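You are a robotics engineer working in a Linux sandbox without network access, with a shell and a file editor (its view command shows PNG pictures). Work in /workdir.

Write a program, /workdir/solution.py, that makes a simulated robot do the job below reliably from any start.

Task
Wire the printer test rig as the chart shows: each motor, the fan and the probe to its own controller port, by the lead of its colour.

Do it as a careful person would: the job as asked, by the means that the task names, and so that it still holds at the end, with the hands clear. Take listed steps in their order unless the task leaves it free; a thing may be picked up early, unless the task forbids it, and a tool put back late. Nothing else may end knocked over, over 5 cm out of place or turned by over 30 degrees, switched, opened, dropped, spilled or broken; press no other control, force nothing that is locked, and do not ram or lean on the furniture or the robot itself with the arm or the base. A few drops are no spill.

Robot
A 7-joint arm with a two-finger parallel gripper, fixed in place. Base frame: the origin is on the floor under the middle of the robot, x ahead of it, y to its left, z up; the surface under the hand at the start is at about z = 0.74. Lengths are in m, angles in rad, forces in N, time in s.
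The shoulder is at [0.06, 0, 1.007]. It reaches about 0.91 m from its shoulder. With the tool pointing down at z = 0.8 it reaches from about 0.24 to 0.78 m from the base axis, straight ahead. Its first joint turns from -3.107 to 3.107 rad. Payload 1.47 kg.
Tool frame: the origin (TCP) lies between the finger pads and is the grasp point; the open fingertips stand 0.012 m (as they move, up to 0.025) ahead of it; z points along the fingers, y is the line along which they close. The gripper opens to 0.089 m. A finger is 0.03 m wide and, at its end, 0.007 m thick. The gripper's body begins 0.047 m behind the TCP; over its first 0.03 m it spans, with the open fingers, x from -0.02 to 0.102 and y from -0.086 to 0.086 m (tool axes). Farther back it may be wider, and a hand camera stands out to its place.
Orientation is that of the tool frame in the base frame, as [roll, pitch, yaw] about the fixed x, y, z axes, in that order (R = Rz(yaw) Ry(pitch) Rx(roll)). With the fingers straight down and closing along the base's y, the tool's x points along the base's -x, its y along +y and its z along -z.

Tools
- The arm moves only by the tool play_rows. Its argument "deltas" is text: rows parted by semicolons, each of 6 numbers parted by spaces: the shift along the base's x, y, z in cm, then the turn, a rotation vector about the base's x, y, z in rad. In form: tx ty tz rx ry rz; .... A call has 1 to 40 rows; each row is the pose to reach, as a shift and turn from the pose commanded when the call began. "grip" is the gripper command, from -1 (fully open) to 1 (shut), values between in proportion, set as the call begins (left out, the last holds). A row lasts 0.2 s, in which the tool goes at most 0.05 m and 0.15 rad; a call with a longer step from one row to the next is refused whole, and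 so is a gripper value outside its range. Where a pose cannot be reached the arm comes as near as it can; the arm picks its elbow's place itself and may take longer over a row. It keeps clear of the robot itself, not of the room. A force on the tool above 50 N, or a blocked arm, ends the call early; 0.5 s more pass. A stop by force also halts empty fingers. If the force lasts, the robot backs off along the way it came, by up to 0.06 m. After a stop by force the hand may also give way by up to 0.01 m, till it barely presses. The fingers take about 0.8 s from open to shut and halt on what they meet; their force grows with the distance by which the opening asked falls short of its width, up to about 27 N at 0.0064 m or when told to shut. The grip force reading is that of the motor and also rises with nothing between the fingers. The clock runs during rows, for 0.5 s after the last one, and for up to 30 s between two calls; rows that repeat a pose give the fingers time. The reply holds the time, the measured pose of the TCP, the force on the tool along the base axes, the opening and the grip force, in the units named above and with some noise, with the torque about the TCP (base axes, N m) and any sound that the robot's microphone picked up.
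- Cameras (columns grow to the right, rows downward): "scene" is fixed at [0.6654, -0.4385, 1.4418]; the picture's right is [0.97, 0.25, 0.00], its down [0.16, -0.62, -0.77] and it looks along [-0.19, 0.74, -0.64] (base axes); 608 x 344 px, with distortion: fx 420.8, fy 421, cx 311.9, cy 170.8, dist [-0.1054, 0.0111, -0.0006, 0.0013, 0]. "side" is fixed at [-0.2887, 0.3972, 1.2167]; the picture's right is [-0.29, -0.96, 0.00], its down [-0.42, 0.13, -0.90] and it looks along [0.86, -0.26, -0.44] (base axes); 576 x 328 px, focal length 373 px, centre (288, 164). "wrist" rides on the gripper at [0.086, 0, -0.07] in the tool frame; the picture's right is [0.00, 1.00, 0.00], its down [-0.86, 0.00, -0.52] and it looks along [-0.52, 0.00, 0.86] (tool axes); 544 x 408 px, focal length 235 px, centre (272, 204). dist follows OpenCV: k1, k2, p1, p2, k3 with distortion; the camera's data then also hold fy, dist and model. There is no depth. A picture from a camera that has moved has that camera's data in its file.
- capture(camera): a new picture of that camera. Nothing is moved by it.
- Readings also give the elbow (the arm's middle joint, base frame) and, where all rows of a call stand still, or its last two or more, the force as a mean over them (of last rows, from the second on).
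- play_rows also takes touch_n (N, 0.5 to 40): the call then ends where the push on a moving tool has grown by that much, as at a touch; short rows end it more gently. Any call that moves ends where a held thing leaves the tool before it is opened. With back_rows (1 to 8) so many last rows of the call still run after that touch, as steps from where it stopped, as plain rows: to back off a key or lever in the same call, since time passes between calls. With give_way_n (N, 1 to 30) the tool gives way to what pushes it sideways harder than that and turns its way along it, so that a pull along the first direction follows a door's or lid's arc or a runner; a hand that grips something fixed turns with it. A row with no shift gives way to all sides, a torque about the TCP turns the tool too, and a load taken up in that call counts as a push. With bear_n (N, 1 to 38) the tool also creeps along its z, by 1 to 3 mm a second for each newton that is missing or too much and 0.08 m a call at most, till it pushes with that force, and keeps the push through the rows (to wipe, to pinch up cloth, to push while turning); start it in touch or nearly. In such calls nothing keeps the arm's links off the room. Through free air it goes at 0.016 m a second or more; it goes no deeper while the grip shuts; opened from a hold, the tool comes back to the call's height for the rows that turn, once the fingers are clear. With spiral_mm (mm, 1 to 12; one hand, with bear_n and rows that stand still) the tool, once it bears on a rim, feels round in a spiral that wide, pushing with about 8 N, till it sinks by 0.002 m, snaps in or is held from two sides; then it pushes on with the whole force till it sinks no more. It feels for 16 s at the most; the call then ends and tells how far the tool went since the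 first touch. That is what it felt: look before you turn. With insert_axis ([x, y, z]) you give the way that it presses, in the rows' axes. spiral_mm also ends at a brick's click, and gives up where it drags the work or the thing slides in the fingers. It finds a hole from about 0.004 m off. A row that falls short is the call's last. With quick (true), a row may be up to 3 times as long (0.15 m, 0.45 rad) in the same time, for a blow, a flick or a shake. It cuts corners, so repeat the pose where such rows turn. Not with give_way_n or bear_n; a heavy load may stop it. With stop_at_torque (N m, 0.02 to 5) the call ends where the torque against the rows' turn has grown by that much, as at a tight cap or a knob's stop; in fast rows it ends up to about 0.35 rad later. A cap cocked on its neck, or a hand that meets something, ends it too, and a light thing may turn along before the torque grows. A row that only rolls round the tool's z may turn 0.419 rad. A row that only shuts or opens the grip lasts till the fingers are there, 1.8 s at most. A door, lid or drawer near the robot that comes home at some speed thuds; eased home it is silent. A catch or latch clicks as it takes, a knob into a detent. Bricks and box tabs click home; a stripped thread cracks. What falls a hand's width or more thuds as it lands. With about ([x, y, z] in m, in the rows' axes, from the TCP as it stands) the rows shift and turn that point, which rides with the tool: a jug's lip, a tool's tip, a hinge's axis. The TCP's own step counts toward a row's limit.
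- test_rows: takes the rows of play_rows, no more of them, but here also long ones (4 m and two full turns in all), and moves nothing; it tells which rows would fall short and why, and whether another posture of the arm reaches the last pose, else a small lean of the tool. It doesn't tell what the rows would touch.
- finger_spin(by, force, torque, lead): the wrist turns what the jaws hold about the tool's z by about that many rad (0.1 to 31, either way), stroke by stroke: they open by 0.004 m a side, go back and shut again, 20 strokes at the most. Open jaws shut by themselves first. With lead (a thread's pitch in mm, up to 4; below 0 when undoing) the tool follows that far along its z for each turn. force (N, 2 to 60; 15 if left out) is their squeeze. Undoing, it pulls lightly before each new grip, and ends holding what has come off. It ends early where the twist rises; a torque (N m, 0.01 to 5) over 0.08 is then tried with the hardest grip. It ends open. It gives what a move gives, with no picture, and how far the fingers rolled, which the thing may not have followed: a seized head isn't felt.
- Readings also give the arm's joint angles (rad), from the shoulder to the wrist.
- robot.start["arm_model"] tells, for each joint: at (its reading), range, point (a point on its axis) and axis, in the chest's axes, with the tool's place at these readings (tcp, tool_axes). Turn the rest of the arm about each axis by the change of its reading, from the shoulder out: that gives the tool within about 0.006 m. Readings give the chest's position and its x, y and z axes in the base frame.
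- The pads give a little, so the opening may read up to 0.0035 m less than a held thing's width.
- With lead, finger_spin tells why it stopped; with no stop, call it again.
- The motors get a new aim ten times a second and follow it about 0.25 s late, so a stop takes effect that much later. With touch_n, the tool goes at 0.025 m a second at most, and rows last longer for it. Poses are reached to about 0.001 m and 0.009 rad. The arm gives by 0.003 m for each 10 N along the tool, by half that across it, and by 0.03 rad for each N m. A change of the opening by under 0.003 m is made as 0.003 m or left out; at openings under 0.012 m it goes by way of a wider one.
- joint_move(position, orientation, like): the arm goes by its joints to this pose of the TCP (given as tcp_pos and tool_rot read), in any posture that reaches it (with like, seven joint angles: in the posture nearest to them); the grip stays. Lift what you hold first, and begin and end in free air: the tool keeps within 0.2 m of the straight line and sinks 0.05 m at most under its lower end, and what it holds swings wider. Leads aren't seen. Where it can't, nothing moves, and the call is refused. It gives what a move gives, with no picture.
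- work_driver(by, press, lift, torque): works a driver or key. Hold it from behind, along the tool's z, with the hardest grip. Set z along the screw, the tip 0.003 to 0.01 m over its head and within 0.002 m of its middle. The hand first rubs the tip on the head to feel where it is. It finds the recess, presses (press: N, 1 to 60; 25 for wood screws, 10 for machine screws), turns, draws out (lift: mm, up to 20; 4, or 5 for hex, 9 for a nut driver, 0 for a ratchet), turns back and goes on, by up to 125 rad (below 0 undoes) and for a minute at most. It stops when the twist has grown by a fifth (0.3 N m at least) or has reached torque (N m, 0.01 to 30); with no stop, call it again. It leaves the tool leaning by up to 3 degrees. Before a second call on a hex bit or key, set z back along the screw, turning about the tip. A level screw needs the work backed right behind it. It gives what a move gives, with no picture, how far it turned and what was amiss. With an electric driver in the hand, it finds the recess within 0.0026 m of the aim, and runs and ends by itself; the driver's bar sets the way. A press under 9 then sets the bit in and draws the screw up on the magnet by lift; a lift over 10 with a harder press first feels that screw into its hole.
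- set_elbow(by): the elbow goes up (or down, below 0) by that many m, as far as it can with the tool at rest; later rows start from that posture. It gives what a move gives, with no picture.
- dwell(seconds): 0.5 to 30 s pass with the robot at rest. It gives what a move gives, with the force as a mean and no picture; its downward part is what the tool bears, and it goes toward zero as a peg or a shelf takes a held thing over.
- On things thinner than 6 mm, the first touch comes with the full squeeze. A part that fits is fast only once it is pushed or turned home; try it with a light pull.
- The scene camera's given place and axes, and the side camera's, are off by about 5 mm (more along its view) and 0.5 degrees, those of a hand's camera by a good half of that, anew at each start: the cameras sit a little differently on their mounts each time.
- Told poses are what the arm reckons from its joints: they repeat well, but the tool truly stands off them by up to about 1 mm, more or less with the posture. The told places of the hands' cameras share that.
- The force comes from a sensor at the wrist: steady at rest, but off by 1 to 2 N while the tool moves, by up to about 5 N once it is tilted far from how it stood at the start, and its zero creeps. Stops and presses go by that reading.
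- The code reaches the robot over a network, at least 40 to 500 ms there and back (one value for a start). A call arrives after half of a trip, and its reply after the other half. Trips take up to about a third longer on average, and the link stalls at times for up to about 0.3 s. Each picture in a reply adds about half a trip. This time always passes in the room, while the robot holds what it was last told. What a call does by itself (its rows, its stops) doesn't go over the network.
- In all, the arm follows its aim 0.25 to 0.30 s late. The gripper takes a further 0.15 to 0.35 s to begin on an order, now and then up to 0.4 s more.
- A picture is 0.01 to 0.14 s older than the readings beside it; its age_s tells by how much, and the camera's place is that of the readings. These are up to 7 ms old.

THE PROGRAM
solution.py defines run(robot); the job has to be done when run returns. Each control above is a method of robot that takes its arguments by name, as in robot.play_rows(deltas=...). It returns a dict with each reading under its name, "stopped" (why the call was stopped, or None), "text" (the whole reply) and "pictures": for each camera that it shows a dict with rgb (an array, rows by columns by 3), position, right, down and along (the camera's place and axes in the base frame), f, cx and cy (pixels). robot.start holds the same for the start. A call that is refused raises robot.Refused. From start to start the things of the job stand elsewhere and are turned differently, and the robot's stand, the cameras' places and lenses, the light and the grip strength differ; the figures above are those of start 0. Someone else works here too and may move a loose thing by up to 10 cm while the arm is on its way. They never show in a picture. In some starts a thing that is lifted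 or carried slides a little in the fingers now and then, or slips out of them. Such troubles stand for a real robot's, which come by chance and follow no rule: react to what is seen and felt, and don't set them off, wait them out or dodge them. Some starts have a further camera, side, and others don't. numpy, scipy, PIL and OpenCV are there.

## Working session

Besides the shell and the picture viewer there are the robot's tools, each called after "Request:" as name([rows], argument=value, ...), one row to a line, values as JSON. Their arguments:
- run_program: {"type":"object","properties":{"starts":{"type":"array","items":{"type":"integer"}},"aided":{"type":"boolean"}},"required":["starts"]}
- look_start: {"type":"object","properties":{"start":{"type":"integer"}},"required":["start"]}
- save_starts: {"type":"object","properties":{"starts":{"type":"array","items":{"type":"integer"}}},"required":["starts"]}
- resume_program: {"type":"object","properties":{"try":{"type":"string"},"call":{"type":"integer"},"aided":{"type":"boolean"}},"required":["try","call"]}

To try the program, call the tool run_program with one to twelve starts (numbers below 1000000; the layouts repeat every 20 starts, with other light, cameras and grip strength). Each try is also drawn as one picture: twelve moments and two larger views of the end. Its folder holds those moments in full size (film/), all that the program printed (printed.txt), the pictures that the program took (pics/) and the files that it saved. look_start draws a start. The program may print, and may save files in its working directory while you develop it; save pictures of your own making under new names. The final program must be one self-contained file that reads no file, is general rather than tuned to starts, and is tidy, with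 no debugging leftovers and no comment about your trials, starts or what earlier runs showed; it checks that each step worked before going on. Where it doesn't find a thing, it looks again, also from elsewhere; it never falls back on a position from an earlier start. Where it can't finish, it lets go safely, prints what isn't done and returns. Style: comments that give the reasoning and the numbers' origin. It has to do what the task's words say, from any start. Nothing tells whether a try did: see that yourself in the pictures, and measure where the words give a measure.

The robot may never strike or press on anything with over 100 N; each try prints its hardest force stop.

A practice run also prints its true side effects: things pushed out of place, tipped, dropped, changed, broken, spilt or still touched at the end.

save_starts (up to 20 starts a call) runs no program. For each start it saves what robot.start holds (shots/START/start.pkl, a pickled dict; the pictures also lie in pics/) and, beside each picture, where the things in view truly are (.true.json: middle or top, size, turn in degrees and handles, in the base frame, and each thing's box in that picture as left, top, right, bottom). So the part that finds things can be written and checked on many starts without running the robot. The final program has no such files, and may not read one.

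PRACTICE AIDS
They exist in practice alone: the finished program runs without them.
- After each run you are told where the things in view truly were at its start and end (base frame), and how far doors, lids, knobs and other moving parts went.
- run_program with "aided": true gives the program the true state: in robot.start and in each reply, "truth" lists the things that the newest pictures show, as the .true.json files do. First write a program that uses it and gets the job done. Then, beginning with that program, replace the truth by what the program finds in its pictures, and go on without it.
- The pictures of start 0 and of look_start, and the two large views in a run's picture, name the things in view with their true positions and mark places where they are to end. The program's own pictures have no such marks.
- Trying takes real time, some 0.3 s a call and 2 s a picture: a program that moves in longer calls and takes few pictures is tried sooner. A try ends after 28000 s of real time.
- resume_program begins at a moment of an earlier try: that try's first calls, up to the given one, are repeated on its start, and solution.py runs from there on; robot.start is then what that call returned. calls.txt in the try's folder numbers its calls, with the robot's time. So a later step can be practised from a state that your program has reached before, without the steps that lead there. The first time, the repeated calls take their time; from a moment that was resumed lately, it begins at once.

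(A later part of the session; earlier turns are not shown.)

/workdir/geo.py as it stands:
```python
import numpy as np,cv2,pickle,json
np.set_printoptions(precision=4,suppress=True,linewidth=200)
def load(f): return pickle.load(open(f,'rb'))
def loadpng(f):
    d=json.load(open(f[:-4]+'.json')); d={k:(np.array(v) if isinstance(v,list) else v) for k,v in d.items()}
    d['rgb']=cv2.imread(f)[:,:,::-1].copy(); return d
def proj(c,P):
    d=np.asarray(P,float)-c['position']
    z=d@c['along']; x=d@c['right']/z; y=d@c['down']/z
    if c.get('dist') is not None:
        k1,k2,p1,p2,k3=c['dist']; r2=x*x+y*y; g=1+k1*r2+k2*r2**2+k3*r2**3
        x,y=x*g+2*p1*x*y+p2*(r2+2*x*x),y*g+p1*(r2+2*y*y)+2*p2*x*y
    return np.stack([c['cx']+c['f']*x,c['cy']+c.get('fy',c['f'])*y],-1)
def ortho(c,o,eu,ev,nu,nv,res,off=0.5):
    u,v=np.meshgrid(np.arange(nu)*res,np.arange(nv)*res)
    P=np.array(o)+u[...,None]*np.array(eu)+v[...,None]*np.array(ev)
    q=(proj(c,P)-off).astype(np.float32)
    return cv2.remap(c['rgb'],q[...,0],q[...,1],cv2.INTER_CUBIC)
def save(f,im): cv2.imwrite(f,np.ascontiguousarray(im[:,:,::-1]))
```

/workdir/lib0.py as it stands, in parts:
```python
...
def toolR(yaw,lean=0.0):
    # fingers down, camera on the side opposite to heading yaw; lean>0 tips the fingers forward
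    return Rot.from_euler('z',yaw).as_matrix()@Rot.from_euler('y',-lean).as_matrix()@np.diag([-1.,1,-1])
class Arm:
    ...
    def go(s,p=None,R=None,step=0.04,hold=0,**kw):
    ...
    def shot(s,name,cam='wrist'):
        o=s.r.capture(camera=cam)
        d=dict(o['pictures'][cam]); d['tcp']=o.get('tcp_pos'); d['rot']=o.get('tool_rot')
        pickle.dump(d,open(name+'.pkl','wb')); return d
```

View /workdir/v/a.png

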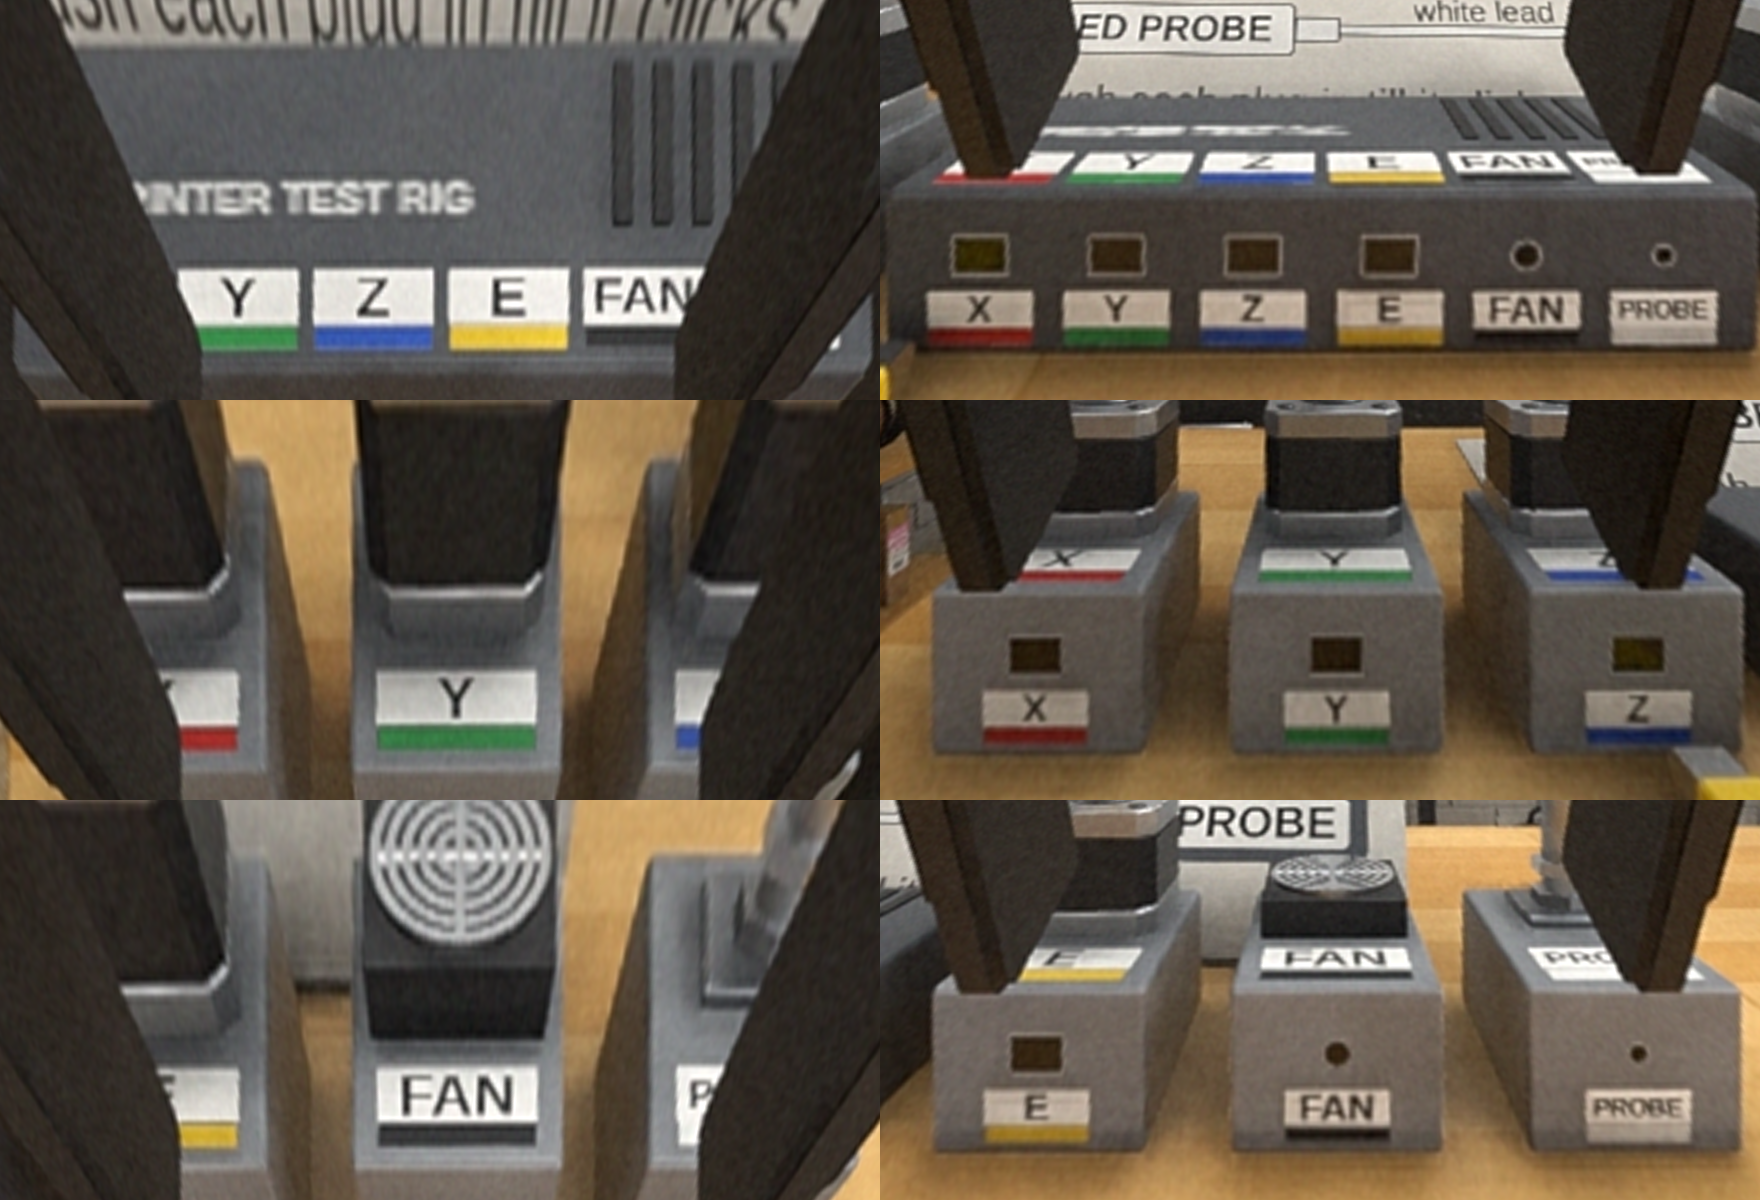

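```bash
cd /workdir && cat > ba0.py <<'E'
from geo import *
import sys
from scipy.optimize import least_squares
from scipy.spatial.transform import Rotation as Rot
COL=dict(red=(175,35,35),green=(45,135,65),blue=(45,75,175),yellow=(215,175,40),black=(35,35,35),white=(225,225,220))
NAMES=dict(red='X',green='Y',blue='Z',yellow='E',black='FAN',white='PROBE')
order=list(COL)
RES=0.00025
def template(kind,col,dev):
    S=4; r=RES/S
    if kind=='sock': w,h=(0.020,0.014) if col not in('black','white') else (0.014,0.013)
    elif kind=='front': w,h=0.031,0.015
    else: w,h=(0.045 if dev else 0.033),0.025
    nw,nh=int(round(w/RES))|1,int(round(h/RES))|1
    u,v=np.meshgrid((np.arange(nw*S)-(nw*S-1)/2)*r,(np.arange(nh*S)-(nh*S-1)/2)*r)
    im=np.zeros(u.shape+(3,),np.float32); im[:]=(115,112,110) if dev else (65,63,64)
    box=lambda a,b,c=0:(abs(u)<a/2)&(abs(v-c)<b/2)
    if kind=='sock':
        if col in('black','white'):
            d=0.0061 if col=='black' else 0.0041
            im[np.hypot(u,v)<d/2+0.0008]=(135,125,115); im[np.hypot(u,v)<d/2]=(50,38,22)
        else:
            im[box(0.0142,0.0102)]=(135,125,115); im[box(0.0126,0.0086)]=(50,38,22)
    else:
        a,b=(0.026,0.013) if kind=='front' else ((0.040 if dev else 0.030),0.020)
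        k=0.85 if kind=='front' else 1
        im[box(a,b)]=np.array((225,222,216))*k; im[box(a,b*0.28,b*0.36)]=np.array(COL[col])*k
        t=NAMES[col]; tw=min(0.8*a,0.42*b*len(t)); th=0.42*b if len(t)<5 else 0.3*b
        im[box(tw,th,-0.15*b)]=np.array((150,148,145))*k
    im=cv2.resize(im,(nw,nh),interpolation=cv2.INTER_AREA)
    return cv2.GaussianBlur(im,(0,0),2)
L=[(k,c,d) for k in('sock','front','top') for d in(0,1) for c in order]
T={l:template(*l) for l in L}
def geom(g):
    zs,zl,zt,ut,ztd,utd,ud=g[:7]; P=[]
    for k,c,d in L:
        i=order.index(c); v=g[7+6*d+i]
        P.append([ud*d,v,zs] if k=='sock' else [ud*d,v,zl] if k=='front' else [(utd if d else ut),v,ztd if d else zt])
    return np.array(P)
def fix(c,h):
    A=np.array([c['right'],c['down'],c['along']]); A=Rot.from_matrix(A).as_matrix()
    B=Rot.from_rotvec(h[3:]).as_matrix().T@A
    return dict(c,position=c['position']+h[:3]@A,right=B[0],down=B[1],along=B[2])
def world(rig,P): return rig[:3]+P@Rot.from_euler('z',rig[3]).as_matrix().T
def measure(c,rig,P,l,m):
    R=Rot.from_euler('z',rig[3]).as_matrix(); eu=-R[:,1]; ev=-R[:,0] if l[0]=='top' else -R[:,2]
    t=T[l]; n=int(m/RES); nh,nw=t.shape[0]+2*n,t.shape[1]+2*n
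    o=P-eu*(nw-1)/2*RES-ev*(nh-1)/2*RES
    q=proj(c,P)
    if not(10<q[0]<534 and 10<q[1]<390): return None
    p=ortho(c,o,eu,ev,nw,nh,RES).astype(np.float32)
    s=cv2.matchTemplate(p,t,cv2.TM_CCOEFF_NORMED); j,i=np.unravel_index(s.argmax(),s.shape)
    if not(0<i<2*n and 0<j<2*n): return None
    pk=lambda a,b,c:0.5*(a-c)/(a-2*b+c)
    X=P+eu*(i+pk(*s[j,i-1:i+2])-n)*RES+ev*(j+pk(*s[j-1:j+2,i])-n)*RES
    return proj(c,X),s[j,i]
if __name__=='__main__':
  for run in sys.argv[1:]:
    C=[load(f'runs/{run}/c{k:02d}.pkl') for k in range(14)]
    g=np.array([0.024,0.0082,0.042,0.0155,0.040,0.0155,0,0.085,0.051,0.017,-0.017,-0.051,-0.085,0.310,0.235,0.160,-0.160,-0.235,-0.310]);g0=g.copy()
    rig=np.array([0.569,-0.089,0.742,0]);h=np.zeros(6)
    for m in (0.006,0.003,0.0015):
        obs=[]; W=world(rig,geom(g))
        for k,c in enumerate(C):
            cc=fix(c,h)
            for j,l in enumerate(L):
                r=measure(cc,rig,W[j],l,m)
                if r and r[1]>0.85: obs.append((k,j,*r[0],r[1]))
        O=np.array(obs)
        def res(x):
            W=world(x[6:10],geom(x[10:])); out=np.zeros((len(O),2))
            for k,c in enumerate(C):
                s=O[:,0]==k; out[s]=proj(fix(c,x[:6]),W[O[s,1].astype(int)])-O[s,2:4]
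            return np.r_[out.ravel(),(x[10:]-g0)/0.01,(x[10]-0.024)*1e4,x[17:23].mean()*1e4]
        s=least_squares(res,np.r_[h,rig,g],loss='soft_l1',f_scale=0.3,x_scale=0.001)
        h,rig,g=s.x[:6],s.x[6:10],s.x[10:]
        e=s.fun[:2*len(O)].reshape(-1,2)
        print(run,len(O),'median px',np.median(np.hypot(*e.T)).round(3))
    print('h',h,'rig',rig,'\ng',g*1000)
    for k in range(14):
        s_=O[:,0]==k; print(k,s_.sum(),e[s_].mean(0).round(2),e[s_].std(0).round(2),end=' | ')
    print()
    for kind in('sock','front','top'):
        print(kind,[(int((O[:,1]==j).sum()),float(O[O[:,1]==j,4].mean().round(2))) for j,l in enumerate(L) if l[0]==kind])
    pickle.dump((h,rig,g),open(f'runs/{run}/cal.pkl','wb'))
E
python3 ba0.py 004_start3 004_start23 2>&1 | grep -v Warn
```

```text
  print(kind,[(int((O[:,1]==j).sum()),float(O[O[:,1]==j,4].mean().round(2))) for j,l in enumerate(L) if l[0]==kind])
  ret = ret.dtype.type(ret / rcount)
004_start3 208 median px 0.177
004_start3 209 median px 0.176
004_start3 209 median px 0.176
h [-0.0006 -0.0007  0.0026 -0.0022  0.0045 -0.0005] rig [ 0.5702 -0.0888  0.7411  0.0011] 
g [  24.        8.8045   40.4442   14.7963   40.3612   14.5895   -0.0828   85.0589   51.0146   16.9586  -17.0468  -51.0117  -84.9733  310.0308  234.969   159.9709 -160.1411 -235.1371 -310.1152]
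0 26 [0.06 0.11] [0.09 0.09] | 1 17 [0.19 0.03] [0.21 0.1 ] | 2 16 [-0.05 -0.09] [0.08 0.05] | 3 16 [-0.14 -0.04] [0.11 0.05] | 4 22 [0.14 0.14] [0.13 0.11] | 5 17 [0.24 0.01] [0.17 0.12] | 6 15 [-0.17  0.16] [0.16 0.03] | 7 13 [-0.14 -0.13] [0.19 0.1 ] | 8 9 [ 0.25 -0.04] [0.31 0.12] | 9 12 [-0.07 -0.08] [0.08 0.08] | 10 15 [-0.01 -0.05] [0.12 0.05] | 11 12 [-0.12 -0.  ] [0.08 0.05] | 12 7 [-0.15 -0.1 ] [0.13 0.07] | 13 12 [-0.04 -0.1 ] [0.1  0.07] | 
sock [(8, 0.92), (9, 0.92), (7, 0.93), (7, 0.92), (7, 0.93), (7, 0.91), (3, 0.98), (5, 0.97), (7, 0.97), (7, 0.97), (5, 0.97), (3, 0.93)]
front [(8, 0.95), (10, 0.96), (7, 0.94), (8, 0.92), (10, 0.89), (8, 0.9), (3, 0.94), (6, 0.93), (7, 0.91), (7, 0.89), (4, 0.88), (2, 0.86)]
top [(5, 0.94), (8, 0.93), (6, 0.93), (6, 0.92), (7, 0.9), (5, 0.93), (1, 0.91), (4, 0.88), (5, 0.89), (4, 0.87), (2, 0.86), (1, 0.92)]
004_start23 159 median px 0.195
004_start23 204 median px 0.205
004_start23 204 median px 0.205
h [ 0.0014  0.0008 -0.0038 -0.0029 -0.0016 -0.0028] rig [ 0.5692 -0.0892  0.741   0.0011] 
g [  24.        8.8032   40.4929   14.718    40.4486   14.6076   -0.0917   85.0556   51.0156   16.9865  -16.9859  -51.0525  -85.0197  310.3929  235.1949  160.0792 -160.0458 -235.0242 -309.934 ]
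0 23 [-0.05  0.04] [0.15 0.09] | 1 16 [ 0.13 -0.27] [0.09 0.08] | 2 16 [-0.03 -0.23] [0.05 0.07] | 3 15 [-0.09 -0.15] [0.09 0.03] | 4 21 [-0.06 -0.03] [0.09 0.1 ] | 5 16 [-0.1   0.12] [0.08 0.09] | 6 15 [0.73 0.08] [0.06 0.11] | 7 14 [-0.14 -0.05] [0.25 0.05] | 8 9 [-0.14  0.55] [0.14 0.08] | 9 13 [-0.13  0.07] [0.1  0.17] | 10 14 [-0.01  0.11] [0.09 0.05] | 11 13 [ 0.07 -0.12] [0.08 0.07] | 12 8 [-0.08  0.11] [0.18 0.12] | 13 11 [0.2  0.28] [0.23 0.07] | 
sock [(8, 0.92), (9, 0.92), (7, 0.92), (8, 0.92), (8, 0.93), (5, 0.92), (3, 0.98), (5, 0.98), (7, 0.97), (7, 0.97), (5, 0.96), (3, 0.95)]
front [(8, 0.94), (10, 0.95), (8, 0.93), (9, 0.91), (10, 0.88), (8, 0.9), (3, 0.94), (6, 0.93), (7, 0.9), (6, 0.88), (6, 0.87), (0, nan)]
top [(5, 0.93), (7, 0.94), (6, 0.92), (6, 0.9), (6, 0.89), (5, 0.93), (1, 0.92), (4, 0.89), (5, 0.89), (2, 0.86), (0, nan), (1, 0.9)]
```

```bash
cd /workdir && cat lib0.py > solution.py; cat >> solution.py <<'E'
def G(w): return 1-w/0.0445
def show(t,o): print(t,o['tcp_pos'],o['tool_rot'],o['wrist_force'],o['ft_torque'],o['gripper_width'],o['gripper_force'],(o['stopped'] or '')[:40],{k:v for k,v in o.items() if k not in ('stopped','text','time','tcp_pos','tool_rot','wrist_force','ft_torque','gripper_width','gripper_force','joint angles','elbow',"joints allow a turn about the tool's z of",'chest position','chest axes','pictures') and 'mean' not in k})
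def run(robot):
    a=Arm(robot)
    h=np.radians(23); d=np.array([np.cos(h),np.sin(h),0])
    p=np.array([0.499,-0.166,0.7665])-0.0105*d
    a.go(p+[0,0,0.04],toolR(h),grip=G(0.03),hold=2); a.shot('pre')
    show('down',a.go(p,step=0.01,hold=1))
    show('grip',a.go(grip=1,hold=4)); a.shot('held0')
    show('up',a.go(p+[0,0,0.03],step=0.01)); 
    S=np.array([0.570,-0.072,0.7855])
    show('front',a.go(S-[0.040,0,0],toolR(0),step=0.02,hold=2)); a.shot('held1')
    for dy,dz in [(0.004,0),(0.003,0),(0.002,0),(0.001,0),(0,0),(-0.001,0),(-0.002,0),(-0.003,0),(0,0.003),(0,0.002),(0,0.001),(0,-0.001),(0,-0.002),(0,-0.003)]:
        a.go(S+[-0.034,dy,dz],toolR(0),step=0.005)
        show('try %g %g'%(dy,dz),a.go(S+[-0.016,dy,dz],step=0.001,touch_n=3))
    a.go(S+[-0.034,0,0],toolR(0),step=0.005); a.shot('held2')
    for x in np.arange(-0.031,-0.012,0.001):
        o=a.go(S+[x,0,0],hold=1); show('in %.3f'%x,o)
        if o['wrist_force'][0]<-35 or o['stopped']: break
    a.shot('in')
    a.go(np.array(o['tcp_pos'])-[0.002,0,0])
    show('open',a.go(grip=G(0.022),hold=4)); show('up',a.go(a.p+[0,0,0.04],step=0.01)); a.go(grip=-1,hold=3); a.shot('out')
E
```

```text
(no output)
```

Request:
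run_program(starts=[3])

```text
start 3: the program ran to its end; ended at 99 s after 63 calls; force stops 0; side effects: none; picture: runs/005_start3/film.png
truly, at the start (base frame, m): red lead middle [0.34, 0.125, 0.744]; red plug middle [0.453, 0.071, 0.746], turned -124.0 degrees; red plug middle [0.425, 0.032, 0.746], turned -129.0 degrees; green lead middle [0.391, 0.117, 0.744]; green plug middle [0.506, 0.165, 0.746], turned -79.0 degrees; green plug middle [0.516, 0.118, 0.746], turned -78.0 degrees; blue lead middle [0.395, -0.235, 0.743]; blue plug middle [0.499, -0.166, 0.746], turned -67.0 degrees; blue plug middle [0.517, -0.21, 0.746], turned -67.0 degrees; yellow lead middle [0.431, -0.003, 0.743]; yellow plug middle [0.542, 0.06, 0.746], turned -88.0 degrees; yellow plug middle [0.544, 0.012, 0.746], turned -88.0 degrees; black lead middle [0.297, -0.369, 0.743]; black plug middle [0.414, -0.327, 0.746], turned -82.0 degrees; black plug middle [0.421, -0.375, 0.746], turned -82.0 degrees; white lead middle [0.235, -0.146, 0.741]
truly, at the end (base frame, m): red lead middle [0.34, 0.125, 0.744]; red plug middle [0.453, 0.071, 0.746], turned -124.0 degrees; red plug middle [0.425, 0.032, 0.746], turned -129.0 degrees; green lead middle [0.391, 0.117, 0.744]; green plug middle [0.506, 0.165, 0.746], turned -79.0 degrees; green plug middle [0.516, 0.118, 0.746], turned -78.0 degrees; blue lead middle [0.438, -0.137, 0.748]; blue plug middle [0.563, -0.073, 0.766], turned -90.0 degrees; blue plug middle [0.55, -0.219, 0.746], turned -105.0 degrees; yellow lead middle [0.431, -0.003, 0.743]; yellow plug middle [0.542, 0.06, 0.746], turned -88.0 degrees; yellow plug middle [0.544, 0.012, 0.746], turned -88.0 degrees; black lead middle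 [0.297, -0.369, 0.743]; black plug middle [0.414, -0.327, 0.746], turned -82.0 degrees; black plug middle [0.421, -0.375, 0.746], turned -82.0 degrees; white lead middle [0.234, -0.144, 0.741]
 in row 7: the force on the tool  {'stopped in row 7': "the force on the tool changed by as much as was asked; the commanded pose now lies on the row's line, as far along as the tool got"}
in -0.031 [0.5391, -0.0724, 0.7857] [3.138, 0.002, -3.141] [0.0, -0.3, 0.0] [0.04, -0.01, -0.01] 0.0147 27.8  {}
in -0.030 [0.5398, -0.0718, 0.7857] [3.138, 0.002, -3.141] [0.1, -0.2, -0.1] [0.01, 0.01, -0.01] 0.0147 28.5  {}
in -0.029 [0.541, -0.072, 0.7854] [3.138, 0.002, -3.141] [0.0, 0.1, -0.2] [-0.02, 0.0, 0.0] 0.0147 28.5  {}
in -0.028 [0.5419, -0.0719, 0.7861] [3.14, 0.002, 3.14] [-0.4, -0.2, 0.0] [-0.04, 0.0, -0.02] 0.0147 27.0  {}
in -0.027 [0.5425, -0.072, 0.7863] [3.138, 0.0, -3.141] [-2.6, 0.2, 0.9] [-0.02, 0.01, 0.0] 0.0147 27.5  {}
in -0.026 [0.5429, -0.0721, 0.7863] [3.138, 0.0, -3.141] [-3.2, 0.3, 1.0] [0.0, 0.01, 0.0] 0.0147 28.3  {}
in -0.025 [0.5434, -0.072, 0.7862] [3.138, -0.002, 3.14] [-4.4, 0.0, 1.3] [-0.04, 0.03, -0.01] 0.0147 28.0  {}
in -0.024 [0.5438, -0.072, 0.7862] [3.138, -0.002, 3.14] [-4.9, 0.1, 1.5] [-0.02, 0.06, -0.01] 0.0147 27.8  {}
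in -0.023 [0.546, -0.0722, 0.786] [3.14, 0.0, 3.14] [-3.6, -0.5, 0.8] [0.03, 0.0, -0.02] 0.0147 28.3  {}
in -0.022 [0.5463, -0.0723, 0.786] [3.138, -0.002, 3.14] [-5.6, 0.0, 1.9] [0.04, 0.02, 0.0] 0.0147 27.3  {}
in -0.021 [0.5463, -0.0723, 0.786] [3.138, -0.002, 3.14] [-6.1, 0.3, 2.2] [0.03, 0.02, 0.01] 0.0147 27.9  {}
in -0.020 [0.5471, -0.0724, 0.7862] [3.138, -0.004, -3.141] [-7.8, 1.1, 3.1] [0.03, 0.05, 0.02] 0.0147 28.0  {}
in -0.019 [0.5472, -0.0724, 0.7862] [3.138, -0.005, -3.141] [-9.2, 1.5, 3.7] [0.03, 0.05, 0.04] 0.0147 27.6  {}
in -0.018 [0.5477, -0.0726, 0.7861] [3.138, -0.005, 3.14] [-10.8, 1.1, 4.3] [0.03, 0.07, 0.01] 0.0147 28.5  {}
in -0.017 [0.5485, -0.0724, 0.7861] [3.14, -0.01, 3.141] [-12.5, 2.4, 5.5] [0.04, 0.05, 0.06] 0.0147 27.5  {}
in -0.016 [0.5486, -0.0723, 0.7862] [-3.142, -0.012, 3.14] [-14.4, 1.9, 6.1] [0.03, 0.1, 0.05] 0.0147 27.8  {}
in -0.015 [0.5487, -0.0723, 0.7862] [-3.142, -0.012, 3.14] [-14.4, 2.0, 5.9] [0.01, 0.11, 0.04] 0.0147 27.9  {}
in -0.014 [0.5519, -0.0723, 0.7864] [-3.142, -0.01, 3.14] [-9.9, 0.8, 4.1] [0.02, 0.08, 0.0] 0.0147 27.8  {'heard': 'snap'}
in -0.013 [0.5525, -0.0724, 0.786] [-3.14, -0.011, 3.138] [-11.0, 0.6, 4.9] [0.01, 0.08, 0.0] 0.0147 27.8  {}
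open [0.5508, -0.0722, 0.7859] [-3.138, 0.0, 3.14] [0.2, 0.0, 0.1] [0.0, 0.03, -0.02] 0.0221 0.1  {}
up [0.5507, -0.0728, 0.8273] [-3.138, 0.002, 3.14] [-0.2, 0.1, 0.0] [-0.02, -0.04, -0.02] 0.0221 0.1  {}
```

```bash
cd /workdir && head -19 runs/005_start3/printed.txt | cut -c1-130; cat > pk.py <<'E'
import sys
from geo import *
# pk.py out cols scale crop(x0,y0,x1,y1 or -) pkl...
out,cols,sc,crop=sys.argv[1],int(sys.argv[2]),float(sys.argv[3]),sys.argv[4]
ims=[]
for f in sys.argv[5:]:
    im=load(f)['rgb'] if f.endswith('pkl') else cv2.imread(f)[:,:,::-1]
    if crop!='-':
        x0,y0,x1,y1=map(int,crop.split(',')); im=im[y0:y1,x0:x1]
    im=cv2.resize(np.ascontiguousarray(im),None,fx=sc,fy=sc,interpolation=cv2.INTER_CUBIC if sc>1 else cv2.INTER_AREA)
    cv2.putText(im,f.replace('runs/','').replace('pics/','')[-28:-4],(3,12),0,0.4,(255,255,0),1); ims.append(im)
h=max(i.shape[0] for i in ims);w=max(i.shape[1] for i in ims)
M=np.zeros(((len(ims)+cols-1)//cols*h,cols*w,3),np.uint8)
for k,i in enumerate(ims): M[k//cols*h:k//cols*h+i.shape[0],k%cols*w:k%cols*w+i.shape[1]]=i
save(out,M)
E
python3 pk.py v/a.png 3 2.2 150,130,394,370 runs/005_start3/{pre,held0,held1,held2,in,out}.pkl
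```

```text
down [0.4891, -0.1697, 0.7666] [-3.138, 0.003, -2.74] [0.1, -0.1, 0.3] [0.02, 0.01, -0.01] 0.0294 0.1  {}
grip [0.4891, -0.1696, 0.7658] [-3.138, 0.003, -2.74] [0.1, -0.2, 0.1] [0.03, 0.02, -0.01] 0.0147 28.1  {}
up [0.4889, -0.1693, 0.7963] [-3.14, 0.004, -2.738] [-0.1, 0.1, -0.3] [-0.03, -0.01, -0.01] 0.0147 28.1  {}
front [0.5296, -0.0719, 0.7851] [-3.14, -0.003, -3.139] [-0.1, -0.2, -0.1] [0.01, -0.02, 0.0] 0.0154 27.7  {}
try 0.004 0 [0.5396, -0.0683, 0.7849] [-3.14, -0.003, -3.139] [-0.7, 0.1, -0.3] [-0.02, 0.01, 0.0] 0.0154 27.6 stopped in row 8: t
try 0.003 0 [0.5394, -0.0687, 0.7854] [3.141, 0.002, 3.14] [-0.3, 0.0, -0.2] [0.0, 0.03, 0.0] 0.0147 27.7 stopped in row 7: the fo
try 0.002 0 [0.5395, -0.0703, 0.7853] [3.141, 0.002, 3.14] [-0.4, -0.1, 0.0] [0.0, 0.01, 0.01] 0.0147 28.1 stopped in row 7: the f
try 0.001 0 [0.5416, -0.0715, 0.786] [-3.138, 0.002, 3.135] [0.4, -1.9, -0.1] [0.0, 0.0, -0.05] 0.0147 28.4 stopped in row 9: the 
try 0 0 [0.5418, -0.0722, 0.7859] [3.138, -0.003, -3.137] [-0.7, -0.7, 0.0] [0.0, -0.04, -0.03] 0.0147 28.0 stopped in row 9: the 
try -0.001 0 [0.5418, -0.0725, 0.7859] [-3.138, 0.002, -3.136] [0.7, -0.2, 0.9] [-0.04, -0.05, -0.03] 0.0147 28.3 stopped in row 8
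try -0.002 0 [0.5413, -0.0729, 0.7852] [3.138, -0.002, 3.138] [-0.3, 0.5, 1.0] [0.0, -0.02, 0.0] 0.0147 27.8 stopped in row 8: the
try -0.003 0 [0.5396, -0.0756, 0.7846] [3.138, -0.004, 3.138] [-0.5, -0.2, -0.1] [0.01, -0.01, 0.0] 0.0147 27.7 stopped in row 7: 
try 0 0.003 [0.5401, -0.0721, 0.7883] [-3.138, 0.002, -3.136] [-0.2, -0.3, -0.7] [0.04, 0.02, -0.01] 0.0147 27.7 stopped in row 7:
try 0 0.002 [0.5407, -0.072, 0.7876] [-3.138, -0.004, 3.138] [-0.3, -0.3, -0.4] [0.03, -0.02, 0.0] 0.0147 27.5 stopped in row 9: t
try 0 0.001 [0.5423, -0.072, 0.7861] [3.14, 0.002, -3.138] [0.8, -1.1, -2.8] [0.01, 0.07, -0.02] 0.0147 28.0 stopped in row 9: the
try 0 -0.001 [0.5432, -0.072, 0.7861] [3.14, 0.003, 3.138] [-0.1, -0.2, -0.1] [-0.02, 0.03, -0.01] 0.0147 28.0 stopped in row 11: 
try 0 -0.002 [0.54, -0.0718, 0.7832] [-3.138, 0.0, -3.138] [-0.2, -0.1, 0.2] [0.0, -0.01, -0.02] 0.0147 28.2 stopped in row 8: the
try 0 -0.003 [0.5396, -0.072, 0.7819] [3.138, 0.002, -3.141] [-0.7, 0.1, 0.0] [0.0, 0.02, 0.0] 0.0147 27.6 stopped in row 7: the f
in -0.031 [0.5391, -0.0724, 0.7857] [3.138, 0.002, -3.141] [0.0, -0.3, 0.0] [0.04, -0.01, -0.01] 0.0147 27.8  {}
```

View /workdir/v/a.png

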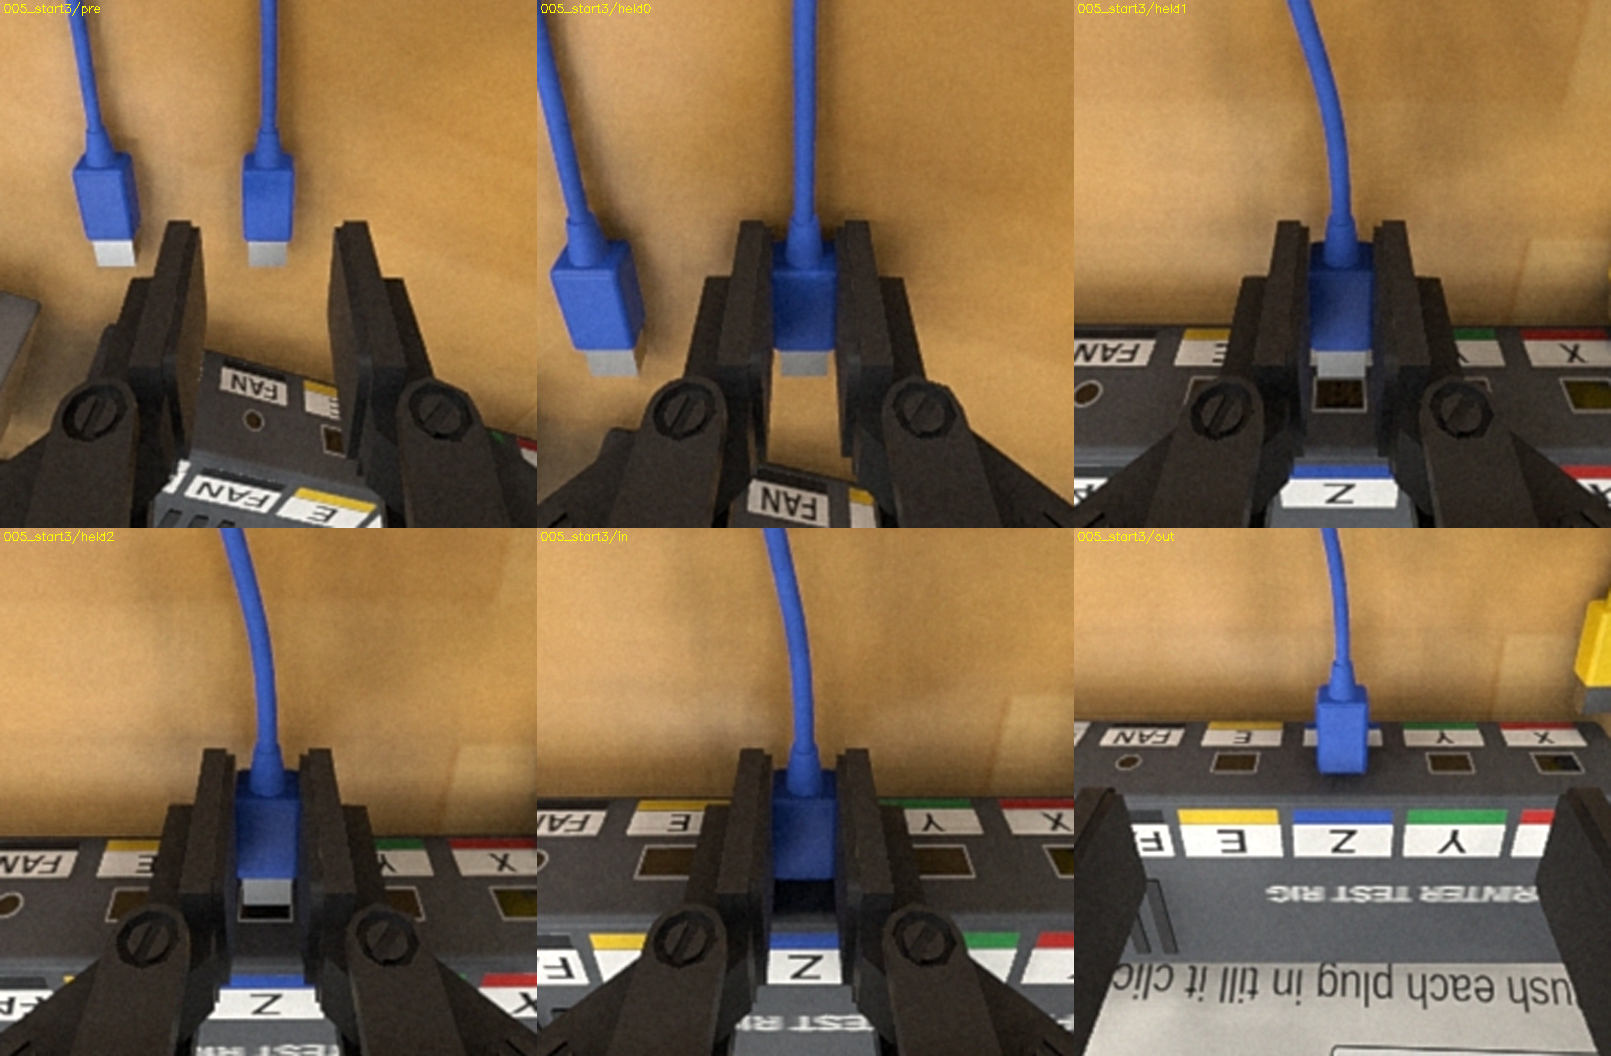

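```bash
cd /workdir && cat > loc0.py <<'E'
from geo import *
from ba0 import COL,order
import time
PORT=[0.085,0.051,0.017,-0.017,-0.051,-0.085];DEV=[0.310,0.235,0.160,-0.160,-0.235,-0.310]
def paint(u,v):
    im=np.zeros(u.shape+(3,),np.float32); m=np.zeros(u.shape,np.float32)
    b=lambda u0,u1,vc,w:(u>u0)&(u<u1)&(abs(v-vc)<w/2)
    k=b(0,0.08,0,0.216); im[k]=(75,78,84); m[k]=1
    for c,p,d in zip(order,PORT,DEV):
        k=b(0,0.03,d,0.052); im[k]=(125,127,130); m[k]=1
        for vc,w in((p,0.03),(d,0.04)):
            im[b(0.005,0.025,vc,w)]=(205,205,200); im[b(0.005,0.0106,vc,w)]=COL[c]
    return im,m
def feat(im):
    im=im.astype(np.float32); return np.dstack([im.mean(2),2*(im[...,0]-im[...,1]),2*(im[...,1]-im[...,2])])
def locate(c,res=0.004):
    n=int(2.0/res); S=3
    o=np.array([-0.6,-1.0,0.782])
    g=o+np.stack(list(np.meshgrid((np.arange(n*S)-1)*res/S,(np.arange(n*S)-1)*res/S))+[np.zeros((n*S,n*S))],-1)
    q=(proj(c,g)-0.5).astype(np.float32); d=g-c['position']
    ok=(d@c['along']>0.55*np.linalg.norm(d,axis=-1))&(q[...,0]>0)&(q[...,1]>0)&(q[...,0]<c['rgb'].shape[1]-1)&(q[...,1]<c['rgb'].shape[0]-1)
    im=cv2.remap(c['rgb'],q[...,0],q[...,1],cv2.INTER_LINEAR); im[~ok]=(110,110,110)
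    F=feat(cv2.resize(im,(n,n),interpolation=cv2.INTER_AREA))
    h=int(0.345/res); u,v=np.meshgrid(*[(np.arange((2*h+1)*S)-h*S-1)*res/S]*2)
    out=[]
    for yaw in np.radians(np.arange(-100,100,2.)):
        t,m=paint(u*np.cos(yaw)+v*np.sin(yaw),-u*np.sin(yaw)+v*np.cos(yaw))
        t=feat(cv2.resize(t,(2*h+1,)*2,interpolation=cv2.INTER_AREA)); m=(cv2.resize(m,(2*h+1,)*2,interpolation=cv2.INTER_AREA)>0.9).astype(np.float32)
        s=cv2.matchTemplate(F,t,cv2.TM_CCOEFF_NORMED,mask=m); s[~np.isfinite(s)]=0; s[s>1]=0
        out.append(s)
    return np.array(out),o[:2]+h*res
if __name__=='__main__':
  R={}
  for i in range(20):
    s=load(f'shots/{i}/start.pkl'); tot=0; txt=''
    for cam in('wrist','scene','side'):
        S,o=locate(s['pictures'][cam]); k,j,ii=np.unravel_index(S.argmax(),S.shape)
        txt+=f' {cam} {o[0]+ii*.004:.3f} {o[1]+j*.004:.3f} {k*2-100:4d} ({S.max():.2f})'; tot=tot+S
    k,j,ii=np.unravel_index(tot.argmax(),S.shape); R[i]=(o[0]+ii*.004,o[1]+j*.004,np.radians(k*2-100))
    x,y,a=R[i]
    print(i,txt,'| all %.3f %.3f %d'%(x,y,k*2-100),'r ends',[round(float(np.hypot(x-v*np.sin(a),y+v*np.cos(a))),3) for v in(.31,-.31)],flush=True)
  pickle.dump(R,open('rigs.pkl','wb'))
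E
time python3 loc0.py
```

```text
0  wrist 0.608 0.336   44 (0.77) scene 0.612 0.332   44 (0.76) side 0.592 0.340   44 (0.72) | all 0.608 0.332 44 r ends [0.68, 0.831]
1  wrist 0.620 -0.188    0 (0.47) scene 0.576 -0.232   -2 (0.57) side 0.624 -0.204    0 (0.76) | all 0.536 -0.364 2 r ends [0.528, 0.868]
2  wrist 0.620 -0.288    0 (0.73) scene 0.624 -0.280    0 (0.73) side 0.620 -0.288    0 (0.78) | all 0.620 -0.288 0 r ends [0.62, 0.861]
3  wrist 0.568 -0.092    0 (0.82) scene 0.560 -0.108   -2 (0.66) side 0.576 -0.096    0 (0.67) | all 0.568 -0.092 0 r ends [0.608, 0.696]
4  wrist 0.340 -0.536  -46 (0.71) scene 0.348 -0.532  -44 (0.77) side 0.348 -0.536  -44 (0.72) | all 0.344 -0.536 -44 r ends [0.641, 0.77]
5  wrist 0.620 -0.188    0 (0.70) scene 0.616 -0.192    0 (0.79) side 0.612 -0.180    0 (0.67) | all 0.616 -0.188 0 r ends [0.628, 0.792]
6  wrist 0.576 0.372   44 (0.66) scene 0.576 0.372   46 (0.74) side 0.572 0.380   46 (0.74) | all 0.576 0.376 46 r ends [0.689, 0.815]
7  wrist 0.624 -0.240    0 (0.78) scene 0.620 -0.236    0 (0.76) side 0.624 -0.244    0 (0.74) | all 0.620 -0.240 0 r ends [0.624, 0.829]
8  wrist 0.572 -0.140    0 (0.71) scene 0.568 -0.140    0 (0.72) side 0.572 -0.148    0 (0.69) | all 0.568 -0.140 0 r ends [0.593, 0.725]
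9  wrist 0.668 0.208    0 (0.77) scene 0.668 0.208    0 (0.83) side 0.676 0.200    0 (0.73) | all 0.672 0.208 0 r ends [0.848, 0.68]
10  wrist 0.752 0.012   98 (0.38) scene 0.616 0.348   44 (0.80) side 0.612 0.336   46 (0.70) | all 0.612 0.340 46 r ends [0.678, 0.844]
11  wrist 0.620 -0.188    0 (0.58) scene 0.592 -0.216    2 (0.56) side 0.612 -0.184    0 (0.67) | all 0.528 -0.288 0 r ends [0.528, 0.798]
12  wrist 0.576 -0.088    0 (0.73) scene 0.568 -0.096    0 (0.67) side 0.588 -0.096    0 (0.59) | all 0.572 -0.092 0 r ends [0.612, 0.699]
13  wrist 0.616 -0.240    0 (0.83) scene 0.608 -0.248    0 (0.72) side 0.612 -0.232    0 (0.65) | all 0.616 -0.240 0 r ends [0.62, 0.826]
14  wrist 0.244 0.624   90 (0.62) scene 0.248 0.612   90 (0.80) side 0.248 0.624   90 (0.74) | all 0.244 0.624 90 r ends [0.627, 0.834]
15  wrist 0.636 0.300   44 (0.55) scene 0.656 0.296   44 (0.77) side 0.628 0.296   44 (0.72) | all 0.636 0.296 46 r ends [0.657, 0.863]
16  wrist 0.536 0.476   44 (0.50) scene 0.548 0.476   44 (0.71) side 0.528 0.468   46 (0.69) | all 1.032 0.560 -76 r ends [1.476, 0.877]
17  wrist 0.616 -0.292    0 (0.64) scene 0.632 -0.304    0 (0.75) side 0.640 -0.268    0 (0.63) | all 0.636 -0.516 0 r ends [0.669, 1.042]
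18  wrist 0.608 0.344   44 (0.68) scene 0.612 0.328   44 (0.75) side 0.612 0.336   44 (0.75) | all 0.612 0.336 44 r ends [0.685, 0.835]
19  wrist 0.956 0.464  -46 (0.43) scene 0.608 0.312   46 (0.64) side 0.616 0.336   46 (0.70) | all 0.772 0.172 44 r ends [0.683, 0.989]
real	7m34.338s
user	7m31.309s
sys	0m8.304s
```

```bash
cd /workdir && cat > kin0.py <<'E'
from geo import *
from lib0 import toolR
from scipy.spatial.transform import Rotation as Rot
from scipy.optimize import least_squares
class Kin:
    def __init__(s,st):
        m=st['arm_model']; A=np.array(st['chest axes']).T; o=np.array(st['chest position'])
        s.q0=np.array(m['at']); s.rng=np.array(m['range']); s.pt=o+np.array(m['point'])@A.T; s.ax=np.array(m['axis'])@A.T
        s.ax/=np.linalg.norm(s.ax,axis=1)[:,None]
        s.p=o+A@np.array(m['tcp']); s.R=A@np.array(m['tool_axes']).T
    def fk(s,q):
        R=np.eye(3); t=np.zeros(3); P=[];Z=[]
        for k,Rk in enumerate(Rot.from_rotvec(s.ax*(q-s.q0)[:,None]).as_matrix()):
            P.append(R@s.pt[k]+t); Z.append(R@s.ax[k])
            t=t+R@(s.pt[k]-Rk@s.pt[k]); R=R@Rk
        return R@s.p+t,R@s.R,np.array(P),np.array(Z)
    def ik(s,p,R,q,m=0.05):
        q=np.array(q,float)
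        for it in range(150):
            a,B,P,Z=s.fk(q); e=np.r_[p-a,0.3*Rot.from_matrix(R@B.T).as_rotvec()]
            if np.linalg.norm(e)<1e-4: break
            J=np.vstack([np.cross(Z,a-P).T,0.3*Z.T])
            for _ in range(2):
                dq=J.T@np.linalg.solve(J@J.T+1e-4*np.eye(6),e)
                J=J*~((q+dq<s.rng[:,0]+m)|(q+dq>s.rng[:,1]-m))
            q=np.clip(q+dq*min(1,0.3/(abs(dq).max()+1e-9)),s.rng[:,0]+m,s.rng[:,1]-m)
        return q,np.linalg.norm(e)
if __name__=='__main__':
    R=load('rigs.pkl'); R.update({1:(0.62,-0.188,0),11:(0.62,-0.188,0),16:(0.54,0.476,np.pi/4),17:(0.616,-0.292,0),19:(0.608,0.312,np.pi/4)}); pickle.dump(R,open('rigs.pkl','wb'))
    def need(K,p,h):
        az=np.arctan2(p[1],p[0]-0.06)
        for lean in np.arange(0,0.8,0.05):
            for sg in(1,-1):
                q,e=K.ik(p+[0,0,0],toolR(h,lean),[az-sg*0.8,-0.5,sg*0.9,1.5,sg*0.4,1.2,sg*2.3])
                if e<2e-4: return int(round(np.degrees(lean)))
        return 99
    for i in range(20):
        st=load(f'shots/{i}/start.pkl'); K=Kin(st); x,y,a=R[i]
        s=[need(K,np.array([x-v*np.sin(a)-0.018*np.cos(a),y+v*np.cos(a)-0.018*np.sin(a),0.786]),a) for v in(.31,.235,.16,-.16,-.235,-.31)]
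        T={}
        for c in ('scene','wrist','side'):
            for t in json.load(open(f'shots/{i}/pics/000_{c}.true.json'))['things']:
                if 'plug' in t['name']: T[(t['name'],tuple(t['centre']))]=t
        pl=[]
        for (n,c),t in T.items():
            h=np.radians(t['yaw']+90); l=need(K,np.array([c[0]-0.01*np.cos(h),c[1]-0.01*np.sin(h),0.766]),h)
            if l: pl.append((n[:3],l))
        print(i,s,pl)
    print(K.fk(K.q0)[2])
E
time python3 kin0.py
```

```text
0 [0, 0, 0, 3, 0, 11] [('bla', 3), ('bla', 3)]
1 [0, 0, 0, 3, 0, 6] []
2 [0, 0, 0, 0, 11, 37] [('bla', 99), ('bla', 99)]
3 [0, 0, 0, 0, 0, 3] []
4 [0, 0, 0, 0, 0, 9] []
5 [0, 0, 0, 3, 0, 3] []
6 [0, 0, 0, 3, 0, 6] [('gre', 29)]
7 [0, 0, 0, 0, 0, 29] []
8 [0, 0, 0, 0, 0, 0] []
9 [99, 6, 0, 0, 0, 0] []
10 [0, 0, 0, 0, 3, 14] [('red', 26)]
11 [0, 0, 0, 3, 0, 6] [('bla', 3)]
12 [0, 0, 0, 0, 0, 3] []
13 [0, 0, 0, 0, 0, 29] [('bla', 14), ('bla', 3)]
14 [0, 0, 0, 0, 6, 20] [('gre', 37)]
15 [0, 0, 0, 0, 6, 32] []
16 [6, 0, 0, 6, 9, 3] [('red', 3)]
17 [0, 0, 0, 0, 11, 37] [('bla', 14)]
18 [0, 0, 0, 3, 0, 11] []
19 [0, 0, 0, 3, 0, 11] [('bla', 3)]
[[ 0.06   -0.      1.007 ]
 [ 0.06   -0.      1.007 ]
 [ 0.0031  0.0534  1.2894]
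 [ 0.0513  0.037   1.3022]
 [ 0.377  -0.0886  1.2631]
 [ 0.377  -0.0886  1.2631]
 [ 0.4472 -0.1177  1.1661]]
real	0m13.818s
user	0m13.894s
sys	0m0.052s
```

```bash
cd /workdir && cat > t1.py <<'E'
from geo import *
from ba0 import fix
from scipy.spatial.transform import Rotation as Rot
ims=[]
for run,ks in (('004_start3',(14,16,17,19)),('004_start23',(14,18,20,21))):
  h=load(f'runs/{run}/cal.pkl')[0]
  for k in ks:
    c=load(f'runs/{run}/g{k}.pkl'); cc=fix(c,h); R=Rot.from_euler('xyz',c['rot']).as_matrix(); p=np.array(c['tcp']); w=c['w']
    A=np.array([c['right'],c['down'],c['along']]); print(run,w,R.T@(c['position']-p),(A@R).ravel())
    im=cv2.resize(c['rgb'],None,fx=2,fy=2,interpolation=cv2.INTER_CUBIC)
    tip=0.025-0.013*max(0,(w-0.015)/0.074)**2
    for s in(1,-1):
        boxes=[[(x,s*(w/2+y),tip-z) for x in(-.016,.016) for y,z in((0,0),(.007,0),(0,.045),(.010,.045))],
               [(x,s*(w/2+y),tip-z) for x in(-.016,.016) for y,z in((0,.02),(.014,.02),(0,.045),(.017,.045))],
               [(x,s*(w/2+y),tip-z) for x in(-.02,.02) for y,z in((0.002,.043),(.021,.043),(-.02 if w>0.05 else 0,.085),(.05,.085))]]
        for b in boxes:
            q=proj(cc,p+np.array(b)@R.T)*2
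            cv2.polylines(im,[cv2.convexHull(q.astype(np.int32))],True,(0,255,0),1)
    ims.append(im[400:,100:-100])
save('v/a.png',np.vstack([np.hstack(ims[i:i+2]) for i in(0,2,4,6)]))
E
python3 t1.py
```

```text
004_start3 0.089 [ 0.0858  0.0009 -0.0694] [ 0.0001  1.      0.0009 -0.8558  0.0005 -0.5173 -0.5173 -0.0007  0.8558]
004_start3 0.0448 [ 0.0858  0.0009 -0.0694] [ 0.0001  1.      0.0009 -0.8558  0.0005 -0.5172 -0.5172 -0.0007  0.8558]
004_start3 0.0307 [ 0.0858  0.0009 -0.0694] [ 0.0001  1.      0.0009 -0.8558  0.0005 -0.5172 -0.5172 -0.0007  0.8558]
004_start3 0.0147 [ 0.0858  0.0009 -0.0694] [ 0.0001  1.      0.0009 -0.8558  0.0005 -0.5172 -0.5172 -0.0007  0.8558]
004_start23 0.0887 [ 0.0877 -0.     -0.0691] [ 0.0004  1.     -0.0005 -0.8563  0.     -0.5164 -0.5164  0.0007  0.8563]
004_start23 0.022 [ 0.0876 -0.     -0.0691] [ 0.0004  1.     -0.0005 -0.8563  0.     -0.5164 -0.5164  0.0007  0.8563]
004_start23 0.0079 [ 0.0876 -0.     -0.0691] [ 0.0004  1.     -0.0005 -0.8563  0.     -0.5164 -0.5164  0.0007  0.8563]
004_start23 0.0 [ 0.0877 -0.     -0.0691] [ 0.0004  1.     -0.0005 -0.8563  0.     -0.5164 -0.5164  0.0007  0.8563]
```

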